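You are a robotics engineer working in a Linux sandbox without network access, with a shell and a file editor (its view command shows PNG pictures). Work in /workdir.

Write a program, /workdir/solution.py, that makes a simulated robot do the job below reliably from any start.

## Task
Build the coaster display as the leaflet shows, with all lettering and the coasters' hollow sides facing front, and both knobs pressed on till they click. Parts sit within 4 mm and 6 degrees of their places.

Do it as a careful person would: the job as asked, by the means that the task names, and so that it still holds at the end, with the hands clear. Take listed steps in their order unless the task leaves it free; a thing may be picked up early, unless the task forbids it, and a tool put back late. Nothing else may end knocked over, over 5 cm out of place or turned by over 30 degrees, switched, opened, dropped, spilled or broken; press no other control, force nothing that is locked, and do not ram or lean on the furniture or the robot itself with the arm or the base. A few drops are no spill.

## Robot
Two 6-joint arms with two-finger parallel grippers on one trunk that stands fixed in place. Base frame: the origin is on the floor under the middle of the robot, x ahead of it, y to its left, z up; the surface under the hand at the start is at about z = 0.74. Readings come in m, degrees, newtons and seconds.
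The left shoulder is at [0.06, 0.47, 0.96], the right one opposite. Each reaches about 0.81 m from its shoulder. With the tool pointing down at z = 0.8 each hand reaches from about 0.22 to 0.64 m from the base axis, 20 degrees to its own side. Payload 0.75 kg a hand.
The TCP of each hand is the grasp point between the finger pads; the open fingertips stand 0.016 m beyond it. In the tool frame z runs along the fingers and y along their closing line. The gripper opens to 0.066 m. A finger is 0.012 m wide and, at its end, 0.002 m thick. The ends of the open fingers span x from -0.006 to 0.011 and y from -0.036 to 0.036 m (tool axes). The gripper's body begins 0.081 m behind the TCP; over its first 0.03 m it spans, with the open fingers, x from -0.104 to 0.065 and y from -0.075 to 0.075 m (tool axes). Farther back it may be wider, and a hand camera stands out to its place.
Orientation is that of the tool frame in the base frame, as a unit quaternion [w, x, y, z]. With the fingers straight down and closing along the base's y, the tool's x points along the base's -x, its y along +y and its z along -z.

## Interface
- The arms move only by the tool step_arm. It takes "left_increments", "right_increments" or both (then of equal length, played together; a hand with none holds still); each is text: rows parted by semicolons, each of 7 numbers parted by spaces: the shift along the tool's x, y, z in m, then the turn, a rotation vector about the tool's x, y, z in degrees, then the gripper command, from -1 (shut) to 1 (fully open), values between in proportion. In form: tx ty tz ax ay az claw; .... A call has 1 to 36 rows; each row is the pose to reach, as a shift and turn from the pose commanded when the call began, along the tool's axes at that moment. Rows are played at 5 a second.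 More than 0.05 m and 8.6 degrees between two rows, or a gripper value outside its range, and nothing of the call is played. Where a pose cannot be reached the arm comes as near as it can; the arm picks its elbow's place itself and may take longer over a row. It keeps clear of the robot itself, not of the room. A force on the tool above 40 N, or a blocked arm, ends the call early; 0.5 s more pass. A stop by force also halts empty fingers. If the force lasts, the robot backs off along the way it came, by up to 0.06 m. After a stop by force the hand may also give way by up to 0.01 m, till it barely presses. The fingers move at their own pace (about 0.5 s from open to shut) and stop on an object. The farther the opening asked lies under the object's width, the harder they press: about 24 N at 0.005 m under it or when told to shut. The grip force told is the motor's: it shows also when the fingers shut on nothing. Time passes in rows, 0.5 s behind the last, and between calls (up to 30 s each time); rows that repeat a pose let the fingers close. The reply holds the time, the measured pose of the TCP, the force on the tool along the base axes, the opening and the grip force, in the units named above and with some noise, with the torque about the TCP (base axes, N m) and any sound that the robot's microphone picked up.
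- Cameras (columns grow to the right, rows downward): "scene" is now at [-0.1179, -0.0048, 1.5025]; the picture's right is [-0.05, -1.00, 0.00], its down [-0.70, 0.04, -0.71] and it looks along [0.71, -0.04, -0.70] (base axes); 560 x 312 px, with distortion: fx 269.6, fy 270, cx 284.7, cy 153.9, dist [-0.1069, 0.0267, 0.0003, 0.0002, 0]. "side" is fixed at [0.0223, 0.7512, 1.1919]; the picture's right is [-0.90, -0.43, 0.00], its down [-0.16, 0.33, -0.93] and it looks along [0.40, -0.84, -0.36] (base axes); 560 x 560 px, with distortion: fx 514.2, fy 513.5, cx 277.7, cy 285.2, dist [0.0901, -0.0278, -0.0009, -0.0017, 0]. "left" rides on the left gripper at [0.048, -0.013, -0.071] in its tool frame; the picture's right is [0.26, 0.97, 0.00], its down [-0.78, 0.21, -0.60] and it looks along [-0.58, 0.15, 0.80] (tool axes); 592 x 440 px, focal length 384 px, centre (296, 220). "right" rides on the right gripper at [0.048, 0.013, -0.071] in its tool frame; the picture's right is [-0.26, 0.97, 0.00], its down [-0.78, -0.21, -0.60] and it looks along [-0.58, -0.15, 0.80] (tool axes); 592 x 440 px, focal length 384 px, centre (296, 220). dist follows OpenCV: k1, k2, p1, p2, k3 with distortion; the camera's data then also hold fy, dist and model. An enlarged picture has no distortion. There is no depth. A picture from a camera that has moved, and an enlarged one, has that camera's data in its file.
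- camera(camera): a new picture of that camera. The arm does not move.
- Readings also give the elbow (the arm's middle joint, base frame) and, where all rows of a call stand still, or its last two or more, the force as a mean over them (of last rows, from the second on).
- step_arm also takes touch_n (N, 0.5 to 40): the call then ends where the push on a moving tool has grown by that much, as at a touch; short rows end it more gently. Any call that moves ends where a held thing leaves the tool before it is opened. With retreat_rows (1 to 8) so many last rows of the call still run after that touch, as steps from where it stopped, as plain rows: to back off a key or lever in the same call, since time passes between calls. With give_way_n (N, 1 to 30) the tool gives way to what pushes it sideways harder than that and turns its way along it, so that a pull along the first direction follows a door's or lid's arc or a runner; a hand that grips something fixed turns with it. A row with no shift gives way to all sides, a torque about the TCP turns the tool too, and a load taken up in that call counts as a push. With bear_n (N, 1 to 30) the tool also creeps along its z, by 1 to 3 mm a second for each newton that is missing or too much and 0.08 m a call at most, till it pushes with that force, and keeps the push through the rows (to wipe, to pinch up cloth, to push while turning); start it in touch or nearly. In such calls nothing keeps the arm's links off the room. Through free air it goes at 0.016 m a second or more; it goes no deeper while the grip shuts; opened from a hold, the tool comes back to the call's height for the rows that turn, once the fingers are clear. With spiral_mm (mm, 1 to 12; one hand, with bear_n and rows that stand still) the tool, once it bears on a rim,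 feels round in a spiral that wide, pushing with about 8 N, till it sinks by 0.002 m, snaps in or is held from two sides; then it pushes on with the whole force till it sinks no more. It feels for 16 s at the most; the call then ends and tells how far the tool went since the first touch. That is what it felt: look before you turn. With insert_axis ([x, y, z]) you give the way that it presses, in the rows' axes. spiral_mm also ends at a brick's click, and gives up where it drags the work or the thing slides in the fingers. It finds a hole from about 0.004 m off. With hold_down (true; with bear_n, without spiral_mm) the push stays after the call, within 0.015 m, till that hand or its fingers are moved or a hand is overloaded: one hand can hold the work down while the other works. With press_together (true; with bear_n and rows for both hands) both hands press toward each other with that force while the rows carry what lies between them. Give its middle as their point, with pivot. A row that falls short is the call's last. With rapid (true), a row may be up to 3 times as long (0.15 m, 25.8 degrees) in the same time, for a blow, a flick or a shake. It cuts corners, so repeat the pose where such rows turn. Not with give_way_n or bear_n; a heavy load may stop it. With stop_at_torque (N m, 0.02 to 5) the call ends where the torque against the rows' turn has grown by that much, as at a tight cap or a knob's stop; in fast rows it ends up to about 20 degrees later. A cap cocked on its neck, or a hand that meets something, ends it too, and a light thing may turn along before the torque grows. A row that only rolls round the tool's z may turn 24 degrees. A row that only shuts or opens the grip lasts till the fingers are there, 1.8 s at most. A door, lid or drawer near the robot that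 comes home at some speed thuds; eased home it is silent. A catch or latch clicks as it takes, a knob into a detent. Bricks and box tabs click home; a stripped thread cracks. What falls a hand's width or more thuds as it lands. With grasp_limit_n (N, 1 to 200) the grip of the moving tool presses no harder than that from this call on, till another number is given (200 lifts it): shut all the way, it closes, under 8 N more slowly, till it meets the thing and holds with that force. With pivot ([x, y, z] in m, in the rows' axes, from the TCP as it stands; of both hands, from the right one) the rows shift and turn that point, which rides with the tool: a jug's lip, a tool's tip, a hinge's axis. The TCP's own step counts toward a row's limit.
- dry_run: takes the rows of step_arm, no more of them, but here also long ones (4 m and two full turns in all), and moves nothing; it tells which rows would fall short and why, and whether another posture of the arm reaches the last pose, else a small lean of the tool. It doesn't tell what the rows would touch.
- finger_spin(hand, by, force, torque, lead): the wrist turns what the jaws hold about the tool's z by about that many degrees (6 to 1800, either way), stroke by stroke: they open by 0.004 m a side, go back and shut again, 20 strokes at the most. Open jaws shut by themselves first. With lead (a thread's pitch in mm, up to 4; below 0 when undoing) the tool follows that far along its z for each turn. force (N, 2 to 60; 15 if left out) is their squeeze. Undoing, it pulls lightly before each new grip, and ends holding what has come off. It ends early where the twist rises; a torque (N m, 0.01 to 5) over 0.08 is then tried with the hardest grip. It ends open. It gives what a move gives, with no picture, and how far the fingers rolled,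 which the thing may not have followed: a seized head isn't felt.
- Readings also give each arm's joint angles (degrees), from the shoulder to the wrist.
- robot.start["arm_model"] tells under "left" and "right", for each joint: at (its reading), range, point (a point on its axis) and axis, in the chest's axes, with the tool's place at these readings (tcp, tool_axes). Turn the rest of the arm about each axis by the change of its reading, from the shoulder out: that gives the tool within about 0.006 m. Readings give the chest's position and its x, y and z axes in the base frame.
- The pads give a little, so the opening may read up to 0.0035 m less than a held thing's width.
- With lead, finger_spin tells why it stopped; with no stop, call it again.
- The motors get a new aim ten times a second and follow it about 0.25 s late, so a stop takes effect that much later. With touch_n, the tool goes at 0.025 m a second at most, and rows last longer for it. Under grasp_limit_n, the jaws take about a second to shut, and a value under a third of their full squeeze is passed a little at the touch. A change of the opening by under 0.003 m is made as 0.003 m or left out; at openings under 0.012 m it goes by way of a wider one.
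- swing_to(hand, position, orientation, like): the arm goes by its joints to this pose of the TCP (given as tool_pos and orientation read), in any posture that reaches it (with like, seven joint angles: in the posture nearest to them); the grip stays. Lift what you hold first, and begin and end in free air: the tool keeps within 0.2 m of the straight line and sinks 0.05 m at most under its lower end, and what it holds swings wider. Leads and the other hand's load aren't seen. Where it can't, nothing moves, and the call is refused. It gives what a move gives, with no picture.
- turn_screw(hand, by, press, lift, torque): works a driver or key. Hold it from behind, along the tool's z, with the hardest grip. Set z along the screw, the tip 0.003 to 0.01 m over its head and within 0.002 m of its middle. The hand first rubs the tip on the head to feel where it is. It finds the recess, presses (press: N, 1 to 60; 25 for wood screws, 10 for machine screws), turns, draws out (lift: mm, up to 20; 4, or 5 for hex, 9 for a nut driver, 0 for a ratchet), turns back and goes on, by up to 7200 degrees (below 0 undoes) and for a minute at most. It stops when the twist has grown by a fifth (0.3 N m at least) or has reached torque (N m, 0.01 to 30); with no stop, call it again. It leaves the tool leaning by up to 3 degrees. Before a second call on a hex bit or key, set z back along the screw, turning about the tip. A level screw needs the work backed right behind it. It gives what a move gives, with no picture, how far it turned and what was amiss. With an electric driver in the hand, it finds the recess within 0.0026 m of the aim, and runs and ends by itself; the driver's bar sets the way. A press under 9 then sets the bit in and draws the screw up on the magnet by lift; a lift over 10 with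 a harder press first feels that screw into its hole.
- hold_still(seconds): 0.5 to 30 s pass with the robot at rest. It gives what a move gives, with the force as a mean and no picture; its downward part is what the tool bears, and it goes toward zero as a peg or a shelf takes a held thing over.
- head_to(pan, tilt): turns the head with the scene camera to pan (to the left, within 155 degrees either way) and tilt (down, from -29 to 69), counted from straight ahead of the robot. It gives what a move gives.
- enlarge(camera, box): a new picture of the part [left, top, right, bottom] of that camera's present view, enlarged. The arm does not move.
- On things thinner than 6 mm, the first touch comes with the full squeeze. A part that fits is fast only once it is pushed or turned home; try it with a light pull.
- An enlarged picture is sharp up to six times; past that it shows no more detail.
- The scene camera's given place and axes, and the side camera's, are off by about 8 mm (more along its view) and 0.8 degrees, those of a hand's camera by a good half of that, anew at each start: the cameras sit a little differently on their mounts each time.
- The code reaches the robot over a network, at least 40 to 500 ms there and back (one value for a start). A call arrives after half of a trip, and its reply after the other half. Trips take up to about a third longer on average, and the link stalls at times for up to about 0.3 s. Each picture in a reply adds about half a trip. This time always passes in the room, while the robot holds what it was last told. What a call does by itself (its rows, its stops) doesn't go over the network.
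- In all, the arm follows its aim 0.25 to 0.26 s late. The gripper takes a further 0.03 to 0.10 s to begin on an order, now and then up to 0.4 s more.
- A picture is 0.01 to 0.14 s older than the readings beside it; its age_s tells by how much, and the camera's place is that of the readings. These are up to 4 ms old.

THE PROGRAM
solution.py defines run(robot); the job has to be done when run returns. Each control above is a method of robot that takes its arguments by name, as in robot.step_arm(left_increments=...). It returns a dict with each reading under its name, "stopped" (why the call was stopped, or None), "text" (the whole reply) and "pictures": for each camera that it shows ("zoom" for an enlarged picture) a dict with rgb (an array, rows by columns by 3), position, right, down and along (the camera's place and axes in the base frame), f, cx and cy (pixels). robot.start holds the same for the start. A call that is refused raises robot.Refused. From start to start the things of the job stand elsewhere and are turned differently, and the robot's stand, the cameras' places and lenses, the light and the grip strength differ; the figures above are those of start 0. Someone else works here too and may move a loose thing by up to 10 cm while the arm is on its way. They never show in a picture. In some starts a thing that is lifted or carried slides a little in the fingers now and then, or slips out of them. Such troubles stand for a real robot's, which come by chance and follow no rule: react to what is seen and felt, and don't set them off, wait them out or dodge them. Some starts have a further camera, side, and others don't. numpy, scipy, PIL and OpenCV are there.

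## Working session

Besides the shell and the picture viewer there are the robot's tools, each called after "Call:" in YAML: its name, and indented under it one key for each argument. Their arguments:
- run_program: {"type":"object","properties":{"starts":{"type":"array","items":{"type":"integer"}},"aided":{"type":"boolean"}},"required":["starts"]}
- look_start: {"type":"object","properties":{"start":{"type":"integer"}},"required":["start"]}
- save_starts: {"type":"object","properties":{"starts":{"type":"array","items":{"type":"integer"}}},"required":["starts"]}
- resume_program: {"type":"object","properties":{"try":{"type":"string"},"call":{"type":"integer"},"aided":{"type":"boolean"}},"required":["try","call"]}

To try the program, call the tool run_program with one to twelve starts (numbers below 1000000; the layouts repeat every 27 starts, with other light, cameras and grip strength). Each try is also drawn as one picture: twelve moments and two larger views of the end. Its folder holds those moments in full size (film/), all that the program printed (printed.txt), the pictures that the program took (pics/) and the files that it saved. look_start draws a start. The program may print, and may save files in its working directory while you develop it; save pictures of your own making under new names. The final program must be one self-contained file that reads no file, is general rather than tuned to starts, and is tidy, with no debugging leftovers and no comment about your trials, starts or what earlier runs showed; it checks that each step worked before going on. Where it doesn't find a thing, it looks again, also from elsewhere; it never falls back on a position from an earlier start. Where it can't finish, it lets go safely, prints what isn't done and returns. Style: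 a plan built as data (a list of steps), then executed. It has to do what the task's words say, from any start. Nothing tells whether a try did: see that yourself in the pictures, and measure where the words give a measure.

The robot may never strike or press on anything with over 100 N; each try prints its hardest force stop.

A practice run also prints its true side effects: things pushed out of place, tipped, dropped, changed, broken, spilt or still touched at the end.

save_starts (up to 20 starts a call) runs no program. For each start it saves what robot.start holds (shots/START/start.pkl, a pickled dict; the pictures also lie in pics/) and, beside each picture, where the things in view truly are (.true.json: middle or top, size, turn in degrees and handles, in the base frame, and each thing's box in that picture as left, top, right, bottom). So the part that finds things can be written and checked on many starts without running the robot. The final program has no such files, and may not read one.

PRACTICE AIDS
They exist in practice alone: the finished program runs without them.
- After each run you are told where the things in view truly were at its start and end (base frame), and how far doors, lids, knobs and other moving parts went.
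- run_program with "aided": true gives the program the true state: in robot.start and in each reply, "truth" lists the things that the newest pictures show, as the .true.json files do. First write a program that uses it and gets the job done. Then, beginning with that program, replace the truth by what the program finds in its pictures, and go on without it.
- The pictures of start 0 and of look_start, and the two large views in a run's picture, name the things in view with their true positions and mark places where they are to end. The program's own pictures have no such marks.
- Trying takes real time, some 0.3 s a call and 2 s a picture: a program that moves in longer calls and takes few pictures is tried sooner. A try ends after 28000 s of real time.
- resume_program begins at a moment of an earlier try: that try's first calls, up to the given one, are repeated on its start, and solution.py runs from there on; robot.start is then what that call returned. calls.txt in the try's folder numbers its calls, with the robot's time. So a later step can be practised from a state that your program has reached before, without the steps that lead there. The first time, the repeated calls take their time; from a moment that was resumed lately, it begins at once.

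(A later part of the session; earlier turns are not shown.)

```bash
cd /workdir; cat src/60_paths.py
```

```text
# ---------------------------------------------------------------------------
# Clear paths
# ---------------------------------------------------------------------------

ROBOT = Shape([(None, block((-300, 205), (-650, 650), (700, 840)))]
              + [(None, lathe([(70, 840), (70, 1030)], x=60, y=y, sides=8)) for y in (470, -470)])
# The table, the leaflet on it and the wall to its right, seen from the board.
SURROUNDINGS = Shape([(None, block((-220, 600), (-800, 800), (-60, -BOARD_THICKNESS))),
                      (None, block((245, 450), (-330, 330), (-BOARD_THICKNESS, 280))),
                      (None, block((-800, 600), (-900, -630), (-60, 900)))])


def skin(shape, spacing=0.008):
    """Points all over the edges of a shape."""
    counts = (norm(shape.b - shape.a) / spacing).astype(int) + 2
    points = np.vstack([np.linspace(a, b, n) for a, b, n in zip(shape.a, shape.b, counts)])
    return points[np.unique((points / spacing * 1.5).round(), axis=0, return_index=True)[1]]


class Space:
    """Where one arm, and what it holds, may be."""

    def __init__(self, bench, arm, ignore=(), opening=None, alone=False):
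        self.arm = arm
        self.opening = arm.opening if opening is None else opening
        self.load = np.zeros((0, 3))
        if arm.held and not alone:
            self.load, ignore = carry(arm.in_hand, skin(arm.held.shape)), (arm.held, *ignore)
        bench.scene()
        self.obstacles = [body for body in bench.things.values() if body not in ignore]
        self.obstacles += [Body(ROBOT, np.eye(4)), bench.table]
        if not alone:
            self.obstacles += bench.other(arm).bodies()

    def gaps(self, q):
        """The least gap to anything, for each row of joint angles."""
        centres, radii = self.arm.balls(q, self.opening)
        centres = np.hstack([centres, carry(self.arm.tool(q), self.load)])
        return clearance(centres, np.r_[radii, np.zeros(len(self.load))], self.obstacles)

    def route(self, goal, margin=0.03):
        """Joint angles that lead from where the arm is to the goal, clear of everything."""
        start = self.arm.q
        ends = self.arm.tool(np.array([start, goal]))[:, :3, 3]
        end_gaps = self.gaps(np.array([start, goal]))
        end_gaps -= 0.3 * abs(end_gaps) + 1 * MM

        def clear(a, b):
            q = paced([[a, b]], 0.012)[0]
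            away = norm(self.arm.tool(q)[:, None, :3, 3] - ends)
            wanted = np.minimum(margin, (end_gaps + 0.2 * away).min(1))
            return all((self.gaps(q[part]) >= wanted[part]).all()
                       for part in (slice(3, None, 6), slice(None)) if len(q[part]))

        def escapes(q):
            """Ways out of an end, straight up or back, each as a list that starts at the end."""
            tool = self.arm.tool(q)
            steps = (0, 40), (0, 90), (0, 150), (50, 0), (50, 70), (100, 0)
            outs = self.arm.solve(np.array([at(z=up) @ tool @ at(z=-back) for back, up in steps]))
            return [[q]] + [[q, out] for out in outs
                            if joint_room(out) > 0 and abs(out - q).max() < 1 and clear(q, out)]

        def length(way):
            return norm(np.diff(way, axis=0)).sum()

        if clear(start, goal):
            return [goal]
        trees = [escapes(start), escapes(goal)]
        pairs = sorted(itertools.product(*trees), key=lambda two: length(two[0] + two[1][::-1]))
        for first, last in pairs:
            if clear(first[-1], last[-1]):
                return first[1:] + last[::-1]
        random = np.random.default_rng(0)
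        for turn in range(1200):
            sample = random.uniform(JOINT_LOW, JOINT_HIGH)
            sample += random.uniform(0, 0.8) * (random.choice([start, goal, HOME]) - sample)
            branch = min(trees[turn % 2], key=lambda way: norm(way[-1] - sample))
            node = branch[-1] + (sample - branch[-1]) * min(1, 0.6 / norm(sample - branch[-1]))
            if clear(branch[-1], node):
                trees[turn % 2].append(branch + [node])
                other = min(trees[1 - turn % 2], key=lambda way: norm(way[-1] - node))
                if clear(node, other[-1]):
                    way = (branch + [node] + other[::-1])[::-1 if turn % 2 else 1]
                    for index in range(len(way) - 2, 0, -1):
                        if clear(way[index - 1], way[index + 1]):
                            del way[index]
                    return way[1:]
        raise Failed(f"the {self.arm.side} arm has no clear way")


def travel(bench, arm, goal):
    """Takes an arm to these joint angles by a clear way."""
    arm.set_errors(arm.errors)
    pace = 0.03 if arm.held else 0.045
    way = paced([[arm.q, *Space(bench, arm).route(goal)]], 0.8 * pace)[0]
    rising = (np.diff([arm.q, *way], axis=0) < 0) * [0, 1, 0, 0, 0, 0]
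    bench.machine.play({arm: way - sag(way) - rising * sticking(way)}, pace)


def viewpoints(bench, arm, point, box, count):
    """Joint angles, unlike one another, from which the hand camera sees about that point.

    The camera stays in a box, whose y is counted toward the arm's own side.
    """
    random = np.random.default_rng(1)
    target = point + random.uniform(-1, 1, (3000, 3)) * [0.05, 0.08, 0]
    eye = random.uniform(*box, (3000, 3)) * [1, SIDES[arm.side], 1]
    along = unit(target - eye)
    right = unit(np.cross(random.normal(size=(3000, 3)), along))
    cameras = pose(eye)
    cameras[:, :3, :3] = np.stack([right, np.cross(along, right), along], -1)
    q = arm.solve(cameras @ pose(turn=-X * 12 * DEG) @ inv(arm.mount))
    q = q[(joint_room(q) > 5 * DEG) & (arm.tool(q)[:, 2, 2] < -0.25)]
    q = q[Space(bench, arm).gaps(q) > 0.039]
    if len(q) < count:
        raise Failed(f"the {arm.side} hand camera cannot get a view")
    weights = np.array([3, 2, 2, 1, 1.5, 0.7])
    chosen = [q[norm((q - arm.q) * weights).argmin()]]
    while len(chosen) < count:
        chosen.append(q[norm((q[:, None] - chosen) * weights).min(1).argmax()])
    tour = [chosen.pop(0)]
    while chosen:
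        tour.append(chosen.pop(norm(np.array(chosen) - tour[-1]).argmin()))
    return tour


def sight_bench(bench, arm):
    """Views of the bench from many postures of an arm, which is calibrated roughly on the way."""
    things, shots = list(bench.things.values()), []
    box = [0.26, -0.05, 0.96], [0.58, 0.36, 1.12]
    for q in viewpoints(bench, arm, bench["plinth"].middle + Y * SIDES[arm.side] * 0.05, box, 12):
        travel(bench, arm, q)
        view = bench.hand_view(arm)
        reach = 9 if len(shots) < 3 else 3
        turns = grid(span(reach, 0.5), span(reach, 0.5), span(reach * 0.7, 2)) * DEG
        motion, _ = sweep([view], things, bench.scene(), view.T @ pose(turn=turns) @ inv(view.T), 3)
        view.T = inv(motion) @ view.T
        for pixels in (14, 6):
            covariance = fit([view], things, bench.scene(), [Free([view], view.T, 15, 3)], pixels)
        if agreement([view], bench["plinth"], bench.scene()) > 0.45:
            view.covariance, view.q = covariance, arm.q
            shots.append(view)
            arm.calibrate(shots)
    travel(bench, arm, HOME)
    if len(shots) < 6:
        raise Failed(f"the {arm.side} hand camera did not see the bench well enough")
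    return shots


def calibrate(bench):
    """Finds the errors of the arms and of the head camera, in one fit to many pictures."""
    shots = {arm: sight_bench(bench, arm) for arm in bench.arms}
    views, overview = [view for some in shots.values() for view in some], bench.overview()
    for reach in (5, 4):
        frees = [Free([view], view.T, 5, 1) for view in views]
        bench.adjust(views + overview, [*frees, Free(overview, overview[0].T, 5, 0.5)], reach)
    bench.head = overview[0].T
    for arm in bench.arms:
        arm.calibrate(shots[arm])
```

```bash
cd /workdir; cut -c1-170 runs/045_start2042/calls.txt | sed -n '60,210p' | awk '{print}' | cut -c1-140 | grep -n -i -E "block|left the|stopped" | head -20; sed -n '1,3p' runs/045_start2042/calls.txt | cut -c1-250; ls runs/045_start2042/film; ls runs/045_start2042/pics | tail -30
```

```text
1 2.0 s swing_to
2 3.5 s swing_to
3 4.8 s head_to
00_0s.png
01_25s.png
02_49s.png
03_69s.png
04_89s.png
05_118s.png
06_153s.png
07_181s.png
08_214s.png
09_254s.png
10_300s.png
11_347s.png
217_zoom.json
217_zoom.png
218_zoom.json
218_zoom.png
219_zoom.json
219_zoom.png
222_right.json
222_right.png
231_zoom.json
231_zoom.png
232_zoom.json
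232_zoom.png
233_zoom.json
233_zoom.png
234_zoom.json
234_zoom.png
235_zoom.json
235_zoom.png
236_zoom.json
236_zoom.png
237_zoom.json
237_zoom.png
238_zoom.json
238_zoom.png
239_zoom.json
239_zoom.png
240_zoom.json
240_zoom.png
241_zoom.json
241_zoom.png
```

View /workdir/runs/045_start2042/film.png

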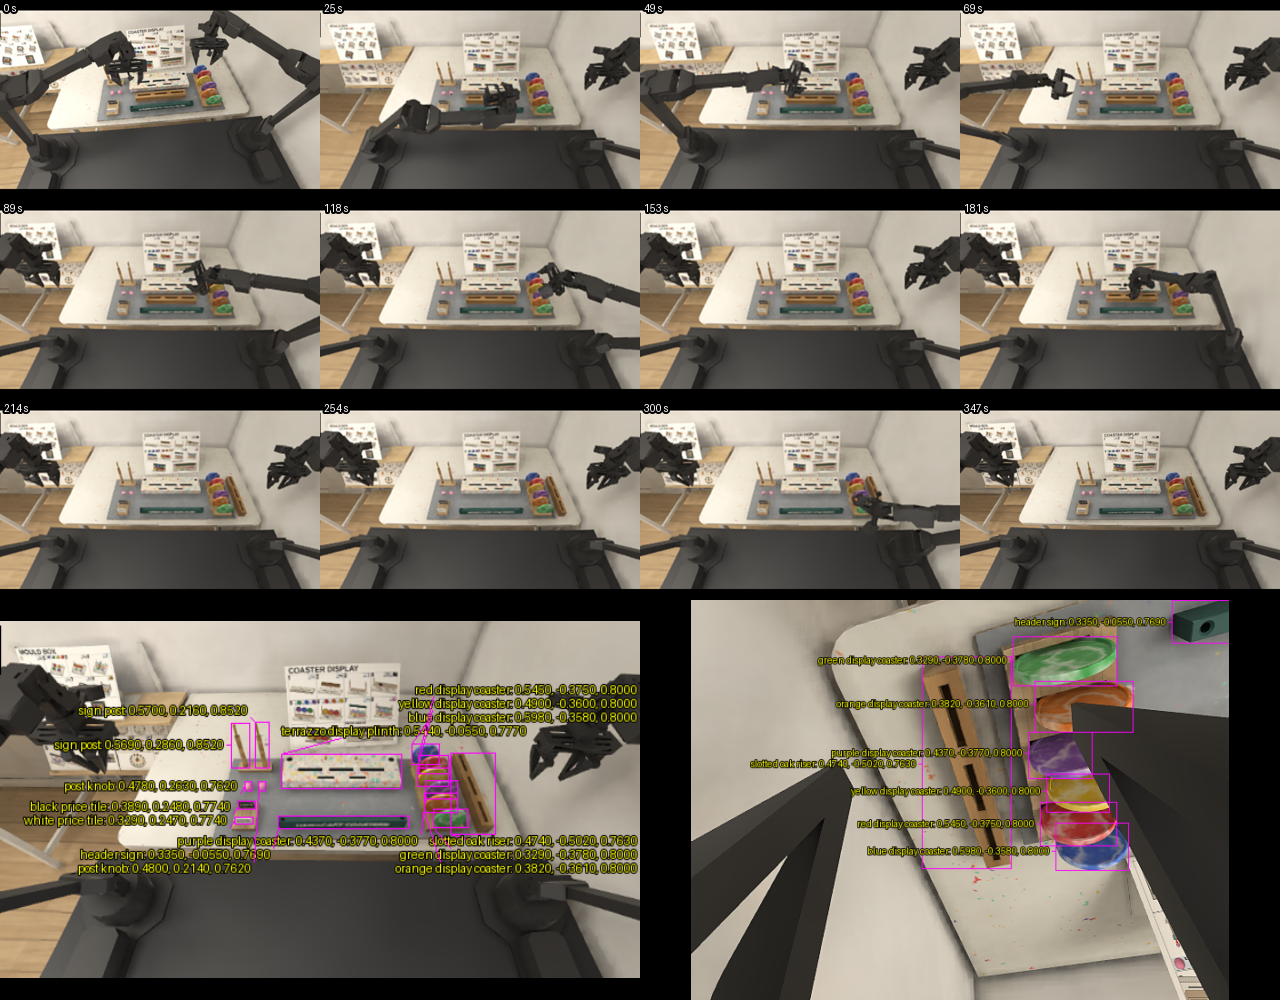

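```bash
cd /workdir; cat src/40_arm.py
```

```text
# ---------------------------------------------------------------------------
# The arms
# ---------------------------------------------------------------------------

ELBOW_OFFSET, LINK, HAND_LENGTH = 0.0595, 0.3, 0.2
JOINT_STEPS = np.array([[0, 0, 0], [0, 0, 0], [ELBOW_OFFSET, 0, LINK],
                        [0, 0, LINK], [0, 0, 0], [0, 0, HAND_LENGTH]])
JOINT_AXES = np.array([Z, Y, Y, Z, Y, Z])
JOINT_LOW = np.array([-100, -80, 24, -165, 12, -168]) * DEG
JOINT_HIGH = np.array([120, 66, 160, 165, 120, 168]) * DEG
JOINT_STIFFNESS = np.array([67, 250, 230, 63, 160, 31])     # N m per radian
MOST_LEAD = 6.8 * DEG                                       # an arm that trails by more is blocked
FULL_OPENING = 0.066
LEVEL_JOINTS = np.array([1, 0, 0, 0, 0, 1], bool)
HOME = np.array([0, -31, 112, 0, 99, 0]) * DEG

FINGER = np.vstack([block((-4.5, 9.5), (-1, 3), (17, 17.5)), block((-22, 23), (3, 25), (-36, -35)),
                    block((-29, 29), (4, 28), (-58, -48)), block((-20, 20), (5, 28), (-75, -74))])
FINGERS = [Shape([(None, FINGER * [1, side, 1])]) for side in (1, -1)]
PALM = Shape([(None, block((-22, 32), (-78, 78), (-101, -76))),
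              (None, block((-41, 20), (-31, 31), (-215, -98))),
              (None, block((-112, -39), (-24, 24), (-140, -94))),
              (None, block((30, 68), (-28, 28), (-98, -83)))])
FOREARM = Shape([(None, block((-36, 36), (-36, 36), (-330, 0)))])
# Balls (x, y, z, radius) that fill a finger and the rest of the hand.
FINGER_BALLS = np.array([
    (x + side * (width - radius), y, z, radius) for side in (-1, 0, 1)
    for x, width, y, z, radius in [
        (2.5, 6, 1, 15, 1), (2.5, 7.5, 2.3, 10, 1.8), (2, 9.5, 3.7, 4, 2.8), (2, 12, 5.7, -4, 4.2),
        (1, 15, 8, -14, 6), (1, 19, 11, -26, 8), (0, 24, 14, -40, 10), (0, 28, 15, -54, 11),
        (0, 20, 16, -68, 11)]]) * MM
PALM_BALLS = np.array(
    [(x, y, -87, 14) for x in (-8, 18) for y in span(66, 16.5)]
    + [(-14, 0, -116, 34), (-88, 0, -117, 30), (-55, 0, -125, 22), (53, 8, -82, 16),
       (53, -8, -82, 16), (0, 0, -160, 34), (0, 0, -200, 34)]) * MM


def joint_frames(q):
    """Frames of the six joints seen from the shoulder; the last one is the tool's."""
    steps = pose(JOINT_STEPS, JOINT_AXES * q[..., None])
    for joint in range(1, 6):
        steps[..., joint, :, :] = steps[..., joint - 1, :, :] @ steps[..., joint, :, :]
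    return steps


def forward(q):
    return joint_frames(q)[..., 5, :, :]


def inverse(T):
    """Joint angles for tool poses seen from the shoulder; the elbow's is 0 if out of reach."""
    x, y, z = np.moveaxis(T[..., :3, 3] - HAND_LENGTH * T[..., :3, 2], -1, 0)
    upper, crook = np.hypot(ELBOW_OFFSET, LINK), np.arctan2(ELBOW_OFFSET, LINK)
    cosine = (x * x + y * y + z * z - upper ** 2 - LINK ** 2) / (2 * upper * LINK)
    bend = np.arccos(np.clip(cosine, -1, 1))
    yaw = np.arctan2(y, x)
    lift = (np.arctan2(np.hypot(x, y), z) - crook
            - np.arctan2(LINK * np.sin(bend), upper + LINK * np.cos(bend)))
    forearm = pose(turn=yaw[..., None] * Z) @ pose(turn=(lift + bend + crook)[..., None] * Y)
    W = inv(forearm) @ T
    return np.stack([yaw, lift, np.where(cosine > 1, 0, bend + crook),
                     np.arctan2(W[..., 1, 2], W[..., 0, 2]),
                     np.arccos(np.clip(W[..., 2, 2], -1, 1)),
                     np.arctan2(W[..., 2, 1], -W[..., 2, 0])], -1)


def jacobian(q):
    frames = joint_frames(q)
    axes = np.einsum("jab,jb->ja", frames[:, :3, :3], JOINT_AXES)
    return np.hstack([np.cross(axes, frames[5, :3, 3] - frames[:, :3, 3]), axes]).T


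def joint_room(q):
    """The angle by which the nearest joint is short of the end of its useful range."""
    return np.minimum(q - JOINT_LOW, JOINT_HIGH - q).min(-1)


def shoulder_load(q):
    """The arm's weight on the shoulder's lifting joint: about 1 when it is stretched out."""
    outward = joint_frames(q * [0, 1, 1, 1, 1, 1])[..., 0, 3]
    return (outward @ [0, 0, 1, 0, 1, 0.4])[..., None]


def sag(q):
    """By how much the joints hang behind their aims, friction apart."""
    return ([0, 0, 0.55, 0, 0, 0] + shoulder_load(q) * [0, 1.27, 0, 0, 0, 0]) * DEG


def sticking(q):
    """By how much more an aim must lead before its joint moves."""
    return ([0.3, 0.27, 0.25, 0.13, 0.2, 0.3] + shoulder_load(q) * [0, 0.47, 0, 0, 0, 0]) * DEG


class Arm:
    """One arm: its readings, its calibration and what it holds."""

    def __init__(self, side, start):
        sign = SIDES[side]
        self.side = side
        self.signs = np.array([-sign, 1, 1, -sign, 1, -sign])
        self.shoulder = pose([0.06, 0.47 * sign, 0.96])
        self.held = self.kind = self.hold = self.in_hand = self.white = None
        self.read(start)
        self.stated_mount = (at(yaw=-14.87 * sign) @ pose([0.0497, 0, -0.071], -36.66 * DEG * Y)
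                             @ at(yaw=90))
        self.set_errors(np.zeros(18))
        self.aim = self.q.copy()
        self.stuck, self.lead = np.zeros(6), -sag(self.q)
        self.gap = FULL_OPENING

    def read(self, reply):
        """Takes the readings; the tool's place refines the rounded joint angles."""
        q = np.delete(reply[self.side + "_joint angles"], 2) * DEG * self.signs
        miss = reply[self.side + "_tool_pos"] - (self.shoulder @ forward(q))[:3, 3]
        J = jacobian(q)[:3]
        self.q = q + J.T @ np.linalg.solve(J @ J.T + 0.01 * np.eye(3), miss)
        self.opening = reply[self.side + "_opening"]
        self.force = np.array(reply[self.side + "_wrist_force"])

    def read_picture(self, picture):
        """Takes the joint angles from the stated place of the hand camera, which is fresher."""
        q = inverse(inv(self.shoulder) @ stated_pose(picture) @ inv(self.stated_mount))
        if abs(q - self.q).max() < 3 * DEG:
            self.q = q

    def set_errors(self, errors):
        """The joints' zero errors, then the shoulder's and the camera's misplacements."""
        self.errors, self.zero = errors, errors[:6]
        self.T = self.shoulder @ untwist(errors[6:12])
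        self.mount = self.stated_mount @ untwist(errors[12:])

    @property
    def at_home(self):
        return abs(self.q - HOME).max() < 5 * DEG

    def tool(self, q=None):
        return self.T @ forward((self.q if q is None else q) + self.zero)

    def solve(self, T):
        return inverse(inv(self.T) @ T) - self.zero

    def clasp(self, part, kind, hold):
        """Notes that the fingers have closed on a part."""
        self.held, self.kind, self.hold, self.in_hand = part, kind, hold, inv(self.tool()) @ part.T

    def square_held(self):
        """The pads centre and square a held part, so it can be off its hold only along them."""
        along_pads = twist(self.in_hand @ self.hold) * [1, 0, 1, 0, 1, 0]
        self.in_hand = untwist(along_pads) @ inv(self.hold)

    def calibrate(self, views):
        """Fits the arm's errors to views of its camera, whose poses have been measured."""
        floor = np.diag(np.repeat([0.3 * MM, 0.06 * DEG], 3) ** 2)
        angles, cameras = np.array([view.q for view in views]), np.array([view.T for view in views])
        scales = inv(np.linalg.cholesky([view.covariance + floor for view in views]))
        spread = np.r_[np.full(6, 2 * DEG), np.repeat([12 * MM, DEG, 5 * MM, 0.5 * DEG], 3)]

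        def misses(errors):
            self.set_errors(errors * spread)
            off = twist(inv(cameras) @ self.tool(angles) @ self.mount)
            return np.r_[np.einsum("nab,nb->na", scales, off).ravel(), errors]

        best = least_squares(misses, self.errors / spread, loss="soft_l1", f_scale=2, ftol=1e-4)
        self.set_errors(best.x * spread)

    def bodies(self, q=None):
        """The hand and forearm as bodies that hide things and stand in the way."""
        frames = self.T @ joint_frames((self.q if q is None else q) + self.zero)
        fingers = [Body(shape, frames[5] @ pose(Y * side * self.opening / 2))
                   for shape, side in zip(FINGERS, (1, -1))]
        return fingers + [Body(PALM, frames[5]), Body(FOREARM, frames[3])]

    def balls(self, q, opening):
        """Centres and radii of balls that fill the hand and forearm, for rows of joint angles."""
        frames = self.T @ joint_frames(q + self.zero)
        finger = FINGER_BALLS + [0, opening / 2, 0, 0]
        hand = np.vstack([finger, finger * [1, -1, 1, 1], PALM_BALLS])
        forearm = np.outer(np.linspace(-0.3, -0.04, 7), Z)
        centres = np.hstack([carry(frames[:, 5], hand[:, :3]), carry(frames[:, 3], forearm)])
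        return centres, np.r_[hand[:, 3], np.full(7, 38 * MM)]

    def yielding(self, force):
        """How far the aim must lead the joints for the tool to push with this force."""
        return jacobian(self.q)[:3].T @ (force @ self.T[:3, :3]) / JOINT_STIFFNESS

    def rows(self, aims):
        """The text of step_arm's rows for these joint aims, which become the last ones given."""
        steps = twist(inv(forward(self.aim)) @ forward(aims)) / np.repeat([1, DEG], 3)
        for aim, band in zip(aims, sticking(aims)):
            self.stuck = np.clip(self.stuck + (aim - self.aim) / band, -1, 1)
            self.aim = aim.copy()
        claw = np.clip(2 * self.gap / FULL_OPENING - 1, -1, 1)
        return "; ".join(" ".join(f"{value:.6f}" for value in (*step, claw)) for step in steps)


def paced(paths, pace):
    """Cuts paths of joint angles, played together, into rows no longer than pace."""
    corners = np.arange(len(paths[0]))
    fine = np.linspace(0, corners[-1], 24 * corners[-1] + 1)

    def along(path, places):
        return np.column_stack([np.interp(places, corners, joint) for joint in np.transpose(path)])

    cost = 1e-9
    for path in paths:
        q = along(path, fine)
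        steps = twist(inv(forward(q[:-1])) @ forward(q[1:]))
        turn = np.maximum(norm(steps[:, 3:]), abs(np.diff(q, axis=0)).max(1))
        rows = np.maximum(norm(steps[:, :3]) / pace, turn / min(7 * DEG, 4 * pace))
        cost = np.maximum(cost, rows)
    total = np.r_[0, np.cumsum(cost)]
    places = np.interp(np.linspace(0, total[-1], int(total[-1]) + 2)[1:], total, fine)
    return [along(path, places) for path in paths]


class Machine:
    """The link to the robot, and the arms' elementary moves."""

    def __init__(self, robot):
        self.robot = robot
        self.arms = [Arm(side, robot.start) for side in SIDES]
        self.clicked = False

    def call(self, control, **arguments):
        try:
            reply = getattr(self.robot, control)(**arguments)
        except self.robot.Refused as refusal:
            raise Failed(f"{control} was refused: {refusal}") from refusal
        if "left_tool_pos" in reply:
            for arm in self.arms:
                arm.read(reply)
        sounds = reply["text"].lower().partition("heard:")[2].split("\n")[0]
        self.clicked |= "snap" in sounds or "click" in sounds
        return reply

    def swing(self, arm, q):
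        """Goes to joint angles by swing_to, after which the arm's aim is known exactly."""
        T = arm.shoulder @ forward(q)
        quaternion = np.roll(Rotation.from_matrix(T[:3, :3]).as_quat(), 1)
        readings = np.insert(q * arm.signs / DEG, 2, 0)
        self.call("swing_to", hand=arm.side, position=T[:3, 3].tolist(),
                  orientation=quaternion.tolist(), like=readings.tolist())
        arm.aim = q.copy()

    def play(self, ways, pace=0.04, rest=1):
        """Leads each arm's aim through the joint angles given for it."""
        paths = paced([[arm.aim, *way] for arm, way in ways.items()], pace)
        paths = [np.vstack([path] + [path[-1]] * rest) for path in paths]
        for first in range(0, len(paths[0]), 36):
            self.send({arm: path[first:first + 36] for arm, path in zip(ways, paths)})

    def send(self, rows):
        texts = {arm.side + "_increments": arm.rows(aims) for arm, aims in rows.items()}
        reply = self.call("step_arm", **texts)
        behind = max(abs(arm.aim - arm.q).max() for arm in rows)
        if reply["stopped"] or "out of reach" in reply["text"] or behind > 12 * DEG:
            for arm in rows:
                arm.aim = arm.q - sag(arm.q)
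            raise Failed(f"a move ended early: {reply['stopped'] or 'the arm did not follow'}")

    def grip(self, arms, gap):
        """Opens or shuts the fingers to a gap; 0 grips."""
        for arm in arms:
            arm.gap = gap
        self.play({arm: [arm.aim] for arm in arms}, rest=3)

    def steer(self, arm, way, pace):
        """Moves the joints along a way, with the aim leading by what friction and sag take."""
        way = np.array(way)
        if joint_room(way).min() < -6 * DEG or abs(np.diff([arm.q, *way], axis=0)).max() > 1:
            raise Failed(f"the {arm.side} arm cannot reach that far")
        change = way[-1] - arm.q
        turning = (abs(change) > 0.08 * DEG) * (np.sign(change) - arm.stuck)
        self.play({arm: way + arm.aim - arm.q + turning * sticking(arm.q)}, pace)
        arm.lead = arm.aim - arm.q

    def glide(self, arm, T, pace=0.012):
        """Moves the tool straight to T."""
        count = 2 + int(norm((T - arm.tool())[:3, 3]) / 0.015)
        self.steer(arm, arm.solve(between(arm.tool(), T, np.arange(1, count + 1) / count)), pace)

    def lift(self, arm, height):
        """Raises the tool straight up, and makes sure that it has got there."""
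        goal = shifted(arm.tool(), Z * height)
        for _ in range(3):
            self.glide(arm, goal, 0.005)
            if (goal - arm.tool())[2, 3] < 7 * MM:
                return
        raise Failed(f"the {arm.side} hand does not rise")

    def touch_down(self, arm):
        """Lowers the tool till it, or what it holds, rests on something."""
        goal = arm.tool()
        while goal[2, 3] > TABLE_TOP and arm.force[2] < 8 and (arm.tool() - goal)[2, 3] < 15 * MM:
            goal = shifted(goal, -Z * 5 * MM)
            self.play({arm: [arm.solve(goal) - sag(arm.q)]}, 0.005)

    def creep(self, arm, T, learning=0.2):
        """Goes on a short way from a glide, precisely.

        The joints that bear weight keep their lead, which is learnt slowly, as they move in jerks.
        The others get a brief push and are then left at ease.
        """
        goal = arm.solve(T)
        end = goal + arm.lead * ~LEVEL_JOINTS
        wanted = abs(goal - arm.q) > 0.13 * sticking(goal) * [1, 1, 1, 1, 1, 4]
        pushed = end + 0.8 * sticking(goal) * np.sign(goal - arm.q) * wanted
        ramp = np.where(LEVEL_JOINTS, pushed, np.linspace(arm.aim, end, 4)[1:])
        self.send({arm: np.vstack([ramp, end])})
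        arm.lead = arm.lead + learning * (goal - arm.q)

    def push(self, arm, T, forces, pace=0.006):
        """Aims at T and adds these forces, one after the other."""
        self.play({arm: [arm.solve(T) + arm.lead * ~LEVEL_JOINTS + arm.yielding(force)
                         for force in forces]}, pace)

    def relax(self, arms):
        """Takes the lead out of the aims, so that the hands push on nothing."""
        self.play({arm: [arm.q - sag(arm.q)] for arm in arms}, 0.005, rest=2)
```

```bash
cd /workdir; sed -n '130,210p' runs/045_start2042/calls.txt | paste - - - - | column -t | cut -c1-160; ls runs/045_start2042/pics | grep -v zoom | grep png | tail -30 | tr '\n' ' '
```

```text
025_left.png 027_left.png 030_left.png 033_left.png 035_left.png 038_left.png 041_left.png 044_left.png 048_right.png 051_right.png 053_right.png 056_right.png 058_right.png 062_right.png 064_right.png 067_right.png 069_right.png 072_right.png 074_right.png 078_right.png 095_right.png 110_right.png 113_right.png 120_right.png 128_right.png 133_right.png 141_left.png 176_right.png 199_right.png 222_right.png bash: column: command not found
```

View /workdir/runs/045_start2042/film/10_300s.png

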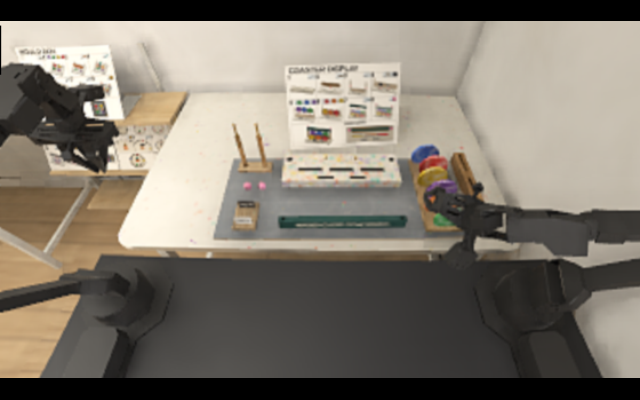

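```bash
cd /workdir; cat src/70_choice.py
```

```text
# ---------------------------------------------------------------------------
# Choosing hands, grasps and resting places
# ---------------------------------------------------------------------------

BACK_OFF = at(z=-45)
HOVER = 18 * MM


def strain(arm, tools):
    """How awkward these tool poses are for an arm; infinite where it cannot take them."""
    q = arm.solve(tools)
    room = joint_room(q)
    stretch = np.maximum(0, 1 - (q[..., 2] - JOINT_LOW[2]) / (35 * DEG))
    camera_level = 1 + (tools @ arm.mount)[..., 2, 2]
    cost = (3 * stretch ** 2 + 2 * np.maximum(0, 1 - room / (15 * DEG)) ** 2
            + 0.6 * (1 + tools[..., 2, 2]) + 0.6 * camera_level ** 2)
    return np.where(room > 0, cost, np.inf)


def visit_costs(bench, arm, kind, tools, ignore):
    """The cost of taking or leaving a part with the tool at each of these poses."""
    stages = np.array([tools, tools @ BACK_OFF, shifted(tools, Z * (kind.sink * MM + HOVER))])
    cost, q = strain(arm, stages).max(0), arm.solve(stages)
    cost[abs(q - q[0]).max((0, -1)) > 50 * DEG] = np.inf
    fine = np.isfinite(cost)
    if fine.any():
        around = Space(bench, arm, ignore, kind.gap, alone=True)
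        gap = np.min([around.gaps(stage[fine]) for stage in q], axis=0)
        tightness = 3 * np.maximum(0, 1 - gap / (12 * MM)) ** 2 + 3 * np.maximum(0, 2 - gap / MM)
        cost[fine] += np.where(gap > -2 * MM, tightness, np.inf)
    return cost


@dataclass
class Carry:
    """A way to bring a part to a place: the arm, and its hold on the part at the start."""
    cost: float = np.inf
    arm: Arm = None
    kind: Kind = None
    hold: np.ndarray = None
    place: Place = None


def cheapest(ways):
    return min(ways, key=lambda way: way.cost, default=Carry())


def best_carry(bench, part, start, place, ignore=()):
    kind, ways = KINDS[part.kind], []
    holds = kind.holds @ at(z=-kind.lying * (start[2, 2] < 0.9))
    for arm in bench.arms:
        take = visit_costs(bench, arm, kind, start @ holds, [part])
        if np.isfinite(take).any():
            leave = visit_costs(bench, arm, kind, place.T @ holds, [part, *ignore])
            higher = (kind.grasps[:, 2, 3] - kind.grasps[0, 2, 3]) / MM
            total = take + leave.min(1, keepdims=True) + kind.shallow * higher[:, None]
            hold = holds.reshape(-1, 4, 4)[total.argmin()]
            ways.append(Carry(total.min(), arm, kind, hold, place))
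    return cheapest(ways)


def is_free(bench, part, place):
    """Whether a part would stand in a place with room between it and all other things."""
    margin = 3 * MM if place.sink else 15 * MM
    points = carry(place.T, skin(part.shape))
    points[:, 2] = np.maximum(points[:, 2], points[:, 2].min() + place.sink + margin + 10 * MM)
    others = [body for body in bench.things.values() if body is not part]
    return gap_between(points, others) > margin


def onward_costs(bench, part, spots, place, ignore=()):
    """The spots that are free, each with the cost of bringing the part on from there to a place."""
    return [(spot, 1 + best_carry(bench, part, spot.T, place, ignore).cost)
            for spot in spots if is_free(bench, part, spot)]


def best_stopover(bench, part, spots):
    """The carry to that one of the spots for which it and the way on cost least together."""
    ways = [(best_carry(bench, part, part.T, spot), onward)
            for spot, onward in spots if onward < np.inf]
    return cheapest(replace(way, cost=way.cost + onward) for way, onward in ways)


def best_pick(bench, part, kind):
    """The easiest way to take a part up, wherever it goes then."""
    holds = kind.holds.reshape(-1, 4, 4)
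    costs = {arm: visit_costs(bench, arm, kind, part.T @ holds, [part]) for arm in bench.arms}
    return cheapest(Carry(cost.min(), arm, kind, holds[cost.argmin()])
                    for arm, cost in costs.items())


def ways_on(bench, arm, part, spots):
    """Some holds with which an arm can take a part over, each with the best spot to bring it to."""
    kind, ways = shared_grasp(part) if part.kind in BARS else KINDS[part.kind], []
    for holds in kind.holds:
        way = cheapest(Carry(visit_costs(bench, arm, kind, spot.T @ holds, [part]).min() + onward,
                             arm, kind, None, spot) for spot, onward in spots)
        ways += [replace(way, hold=hold) for hold in holds[::6] if way.cost < np.inf]
    return sorted(ways, key=lambda way: way.cost)[:60]


def best_meeting(bench, giver, ways):
    """Joint angles that offer the held part to the other hand, and that hand's best way on."""
    random, taker, options = np.random.default_rng(2), ways[0].arm, []
    points = random.uniform([0.38, -0.15, 1.0], [0.55, 0.15, 1.14], (40000, 3))
    tools = pose(points, random_turns(random, len(points)))
    tools = tools[strain(giver, tools) < 4]
    tools = tools[Space(bench, giver).gaps(giver.solve(tools)) > 0.035]
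    slope = abs((tools @ giver.in_hand)[:, 2, 1]) * (giver.held.kind in BARS)
    offer_costs = np.where(slope < 0.4, strain(giver, tools), np.inf)
    for way in ways:
        takes = tools @ giver.in_hand @ np.array([way.hold, way.hold @ BACK_OFF])[:, None]
        cost = offer_costs + strain(taker, takes).max(0) + way.cost
        around = Space(bench, taker, [giver.held], way.kind.gap, alone=True)
        things = around.obstacles
        for best in cost.argsort()[:5]:
            offer, q = giver.solve(tools[best]), taker.solve(takes[:, best])
            around.obstacles = things + giver.bodies(offer)
            gap = around.gaps(q).min() if cost[best] < np.inf else 0
            if gap > 10 * MM and abs(q[0] - q[1]).max() < 30 * DEG:
                options.append((60 * min(gap, 0.02) - cost[best], offer, way))
    if not options:
        raise Failed(f"the hands cannot pass the {giver.held.name} between them")
    return best_of(options)[1:]


def best_handle(bench, arm, goal, handles):
    """A handle of the plinth on an arm's own side, and a hold on it that serves up to the goal."""
    plinth, options = bench["plinth"], []
    stages = between(plinth.T, goal, np.linspace(0, 1, 4))
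    outward = plinth.T[:3, 1] * np.sign(plinth.T[1, 1]) * SIDES[arm.side]
    for rank, handle in enumerate(handles):
        holds = handle.holds.reshape(-1, 4, 4)
        palms = carry(plinth.T @ holds, PALM_BALLS[:, :3])
        holds = holds[clearance(palms, PALM_BALLS[:, 3], [plinth]) > 4 * MM]
        cost = np.max([visit_costs(bench, arm, handle, T @ holds, [plinth]) for T in stages], 0)
        q = arm.solve(stages[:, None] @ holds)
        cost[abs(np.diff(q, axis=0)).max((0, 2)) > 25 * DEG] = np.inf
        centres, radii = arm.balls(q[0], handle.gap)
        cost[((centres - plinth.middle) @ outward - radii).min(1) < 8 * MM] = np.inf
        cost += 1.5 * (rank + abs(holds[:, 1, 1]))
        options.append((cost.min(), handle, holds[cost.argmin()]))
    cost, handle, hold = min(options, key=lambda option: option[0])
    if not np.isfinite(cost):
        raise Failed(f"the {arm.side} hand cannot reach the plinth")
    return handle, hold
```

```bash
cd /workdir; cat src/90_plan.py
```

```text
# ---------------------------------------------------------------------------
# The steps
# ---------------------------------------------------------------------------

def building_site(bench):
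    """Where on the board the plinth is within easy reach of both hands."""
    board = bench["board"]
    x, y = board.T[:2, 3] / MM
    turned = abs(heading(bench["plinth"].T)) > np.pi / 2
    return Place(board, at(max(-100, 360 - x), np.clip(-y, -35, 35), PLINTH_HEIGHT, 180 * turned))


def place_of(bench, name):
    """The place of a part in the display; post 1 and knob 1 go on the robot's right."""
    plinth, (kind, *number) = bench["plinth"], name.split()
    sink = KINDS[bench[name].kind].sink * MM
    if kind == "knob":
        return Place(bench[f"post {number[0]}"], inv(SEATS["post 1"]) @ SEATS["knob 1"], sink)
    if kind == "post" and plinth.T[1, 1] < 0:
        name = f"post {3 - int(number[0])}"
    return Place(plinth, SEATS[name], sink)


def find_things(bench):
    for arm in bench.arms:
        bench.machine.swing(arm, HOME)
    for pan, tilt in ((0, 52), (14, 48), (-14, 48), (0, 60)):
        bench.turn_head(pan, tilt)
        if bench.survey():
            return
    bench.things.clear()
    raise Failed("the kit is not in sight")


def views_of(bench, point, paint):
    """Pictures of a place from four sides and from the head, for seeking a paint."""
    arm, views = bench.arms[int(point[1] < 0)], []
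    make_room(bench, arm)
    bench.machine.grip([arm], FULL_OPENING)
    x, y = np.clip([point[0], abs(point[1])], [0.38, 0.1], [0.55, 0.4])
    for q in viewpoints(bench, arm, point, ([x - 0.2, y - 0.2, 0.93], [x + 0.12, y + 0.2, 1.1]), 4):
        travel(bench, arm, q)
        views.append(bench.hand_view(arm, around=101))
        for finger in arm.bodies()[:2]:
            views[-1].blot(paint, finger.points)
    travel(bench, arm, HOME)
    return views + [bench.zoom(point[None], 0.25)]


def hunt(bench, part):
    """Looks for a lost part where it was last, and then all along the board."""
    last, paint = part.T, part.shape.paints[0]
    for point in (part.middle, *bench.on_board([0], (220, 440, 0, -220, -440))):
        views = views_of(bench, point, paint)
        shown = bench.find(part, views, point)
        if SEEN < shown < 0.8:
            point, part.T, part.base = part.middle, last, None
            shown = bench.find(part, views + views_of(bench, point, paint), point)
        if shown > 0.6:
            return
        part.T, part.base = last, None
    raise Failed(f"the {part.name} is nowhere to be seen")


def locate(bench, name):
    """Makes sure that a loose part is where the model has it, and that a bar stands upright."""
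    part = bench[name]
    if bench.is_loose(part):
        views = [bench.zoom(part.points, 0.12)]
        bench.follow(part, views)
        if agreement(views, part, bench.scene()) < SEEN:
            part.leave()
    if part.base is None:
        hunt(bench, part)
    if part.kind in BARS and not part.upright:
        set_upright(bench, part, parkings(bench, part))


def parkings(bench, bar):
    """Free places for a bar beside the board, each with the cost of mounting it from there."""
    site = building_site(bench)
    spots = [Place(bench.table, at(10, side * y, -BOARD_THICKNESS, yaw))
             for side in (1, -1) for y in (445, 505) for yaw in (90, -90)]
    return onward_costs(bench, bar, spots, Place(site.base, site.seat @ SEATS[bar.name]),
                        [*bench.pile(bench["plinth"]), bench["riser"], bench["sign"]])


def set_upright(bench, part, spots):
    """Picks up a part that has fallen over, turns it from hand to hand, and stands it in a spot."""
    pick = best_pick(bench, part, fallen_grasp(part))
    ways = ways_on(bench, bench.other(pick.arm), part, spots)
    if not ways:
        raise Failed(f"there is no room to stand the {part.name} up")
    take(bench, part, pick)
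    offer, way = best_meeting(bench, pick.arm, ways)
    hand_over(bench, pick.arm, offer, way)
    put(bench, way.arm, way.place)
    if part.kind != "post":
        hunt(bench, part)
    if not part.upright:
        raise Failed(f"the {part.name} is not the right way up yet")


def set_aside(bench, name):
    """Moves a part out of the plinth's way, if it is in it."""
    locate(bench, name)
    part, plinth, site = bench[name], bench["plinth"], building_site(bench)
    track = [Body(PLINTH, T) for T in between(plinth.T, site.T, np.linspace(0, 1, 5))]
    room = 12 * MM if part.kind == "knob" else 39 * MM
    if gap_between(carry(part.T, skin(part.shape)), track) > room:
        return
    if part.kind == "knob":
        spots = [Place(bench["board"], at(x, y)) for x in (0, 45) for y in (290, 330, 370)]
        spots = [(spot, 0) for spot in spots if is_free(bench, part, spot)]
    else:
        spots = parkings(bench, part)
    move(bench, part, best_stopover(bench, part, spots))


def draw_plinth_near(bench):
    """Brings the plinth within reach; feet that stand off the board are first lifted onto it."""
    plinth, inward = bench["plinth"], -bench["board"].T[:3, 0]
    if tilt_of(plinth) > 2 * DEG:
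        if bench.overhang() > 12 * MM:
            slide_plinth(bench, shifted(plinth.T, inward * (bench.overhang() + 4 * MM)))
        on_board = shifted(levelled(plinth), inward * (bench.overhang() + 35 * MM))
        slide_plinth(bench, on_board, lifted=True)
    site = building_site(bench).T
    if norm(plinth.points - carry(site, PLINTH.points)).max() > 25 * MM:
        slide_plinth(bench, site)


def stopovers(bench, part):
    """Places on the display where one hand can leave a part for the other."""
    if part.kind == "knob":
        if bench["plinth"].T[0, 0] > 0:
            return [Place(bench["plinth"], at(-44, y)) for y in (-178, -140, -105, 105, 140, 178)]
        return [Place(bench["sign"], at(0, y, 40)) for y in span(120, 40)]
    return [place_of(bench, other.name) for other in bench.things.values()
            if other.kind == part.kind and other is not part]


def bring_nearer(bench, part, place):
    """Moves a part to a spot from which it gets to its place far more easily, if there is one."""
    direct = best_carry(bench, part, part.T, place).cost
    if direct > 2.5:
        spots = onward_costs(bench, part, stopovers(bench, part), place)
        detour = best_stopover(bench, part, spots)
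        by_both_hands = np.inf
        if part.kind in ("post", "tile") and not part.upright:
            by_both_hands = max(9, best_pick(bench, part, fallen_grasp(part)).cost)
        if by_both_hands < min(direct, detour.cost):
            set_upright(bench, part, [(place, 0), *spots])
        elif detour.cost < direct:
            move(bench, part, detour)


def mount(bench, name):
    """Puts a part in its place in the display, unless it is there; the sign needs its posts."""
    locate(bench, name)
    if name == "sign":
        for post in POSTS:
            mount(bench, post)
    part, place = bench[name], place_of(bench, name)
    if not rests_in(part, place):
        bring_nearer(bench, part, place)
    if not rests_in(part, place):
        move(bench, part, best_carry(bench, part, part.T, place))


def inspect(bench):
    """Looks over the finished display, with the hands clear of it."""
    withdraw(bench)
    views = [bench.zoom(carry(bench["plinth"].T, block((-65, 65), (0, y), (0, 200)) * MM))
             for y in (200, -200)]
    bench.blot_dark(views, [])
    bench.adjust(views, [], 6)
    for name in SEATS:
        if bench.is_gone(bench[name], views) or not rests_in(bench[name], place_of(bench, name)):
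            raise Failed(f"the {name} is not in its place")


# Each step is an action and the parts that it is done to, one by one.
PLAN = [
    (find_things,),
    (calibrate,),
    (locate, "knob 1", "knob 2"),
    (set_aside, "riser", "sign", "knob 1", "knob 2"),
    (draw_plinth_near,),
    (mount, "riser"),
    (mount, "post 1", "post 2"),
    (mount, "black tile", "white tile"),
    (mount, "purple coaster", "blue coaster", "green coaster"),
    (mount, "yellow coaster", "orange coaster", "red coaster"),
    (mount, "sign"),
    (mount, "knob 1", "knob 2"),
    (inspect,),
]
TRIES = 4
# A picture that shows nothing of a thing can also leave the numerics with nothing to work on.
TROUBLES = (Failed, ArithmeticError, LookupError, ValueError, cv2.error)


def recover(bench):
    """Frees the hands, takes them home and looks again where things are; tells whether it has."""
    for _ in range(TRIES):
        try:
            for arm in bench.arms:
                free_hand(bench, arm)
            if bench.things:
                withdraw(bench)
                bench.review()
            return True
        except TROUBLES as trouble:
            print(f"Trouble: {trouble}.")
    return False


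def attempt(bench, action, *names):
    """Tries an action a few times, and tells whether it has worked."""
    for _ in range(TRIES):
        try:
            action(bench, *names)
            return True
        except TROUBLES as trouble:
            print(f"Trouble: {trouble}.")
            if not recover(bench):
                break
    return False


def farthest_first(bench, names):
    """The order in which parts from one rack need not be carried over one another."""
    rack = np.mean([bench[name].T[1, 3] for name in names])
    return sorted(names, key=lambda name: -abs(place_of(bench, name).T[1, 3] - rack))


def execute(bench):
    """Works through the plan, and returns the steps that are left undone."""
    for number, (action, *names) in enumerate(PLAN):
        if action is mount and bench[names[0]].kind != "knob":
            names = farthest_first(bench, names)
        for done in range(max(1, len(names))):
            if not attempt(bench, action, *names[done:done + 1]):
                return [(action, *names[done:]), *PLAN[number + 1:]]
    return []


def run(robot):
    undone = execute(Bench(Machine(robot)))
    for action, *names in undone:
        print("Not done:", action.__name__.replace("_", " "), ", ".join(names))
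    if not undone:
        print("The display is built.")
```

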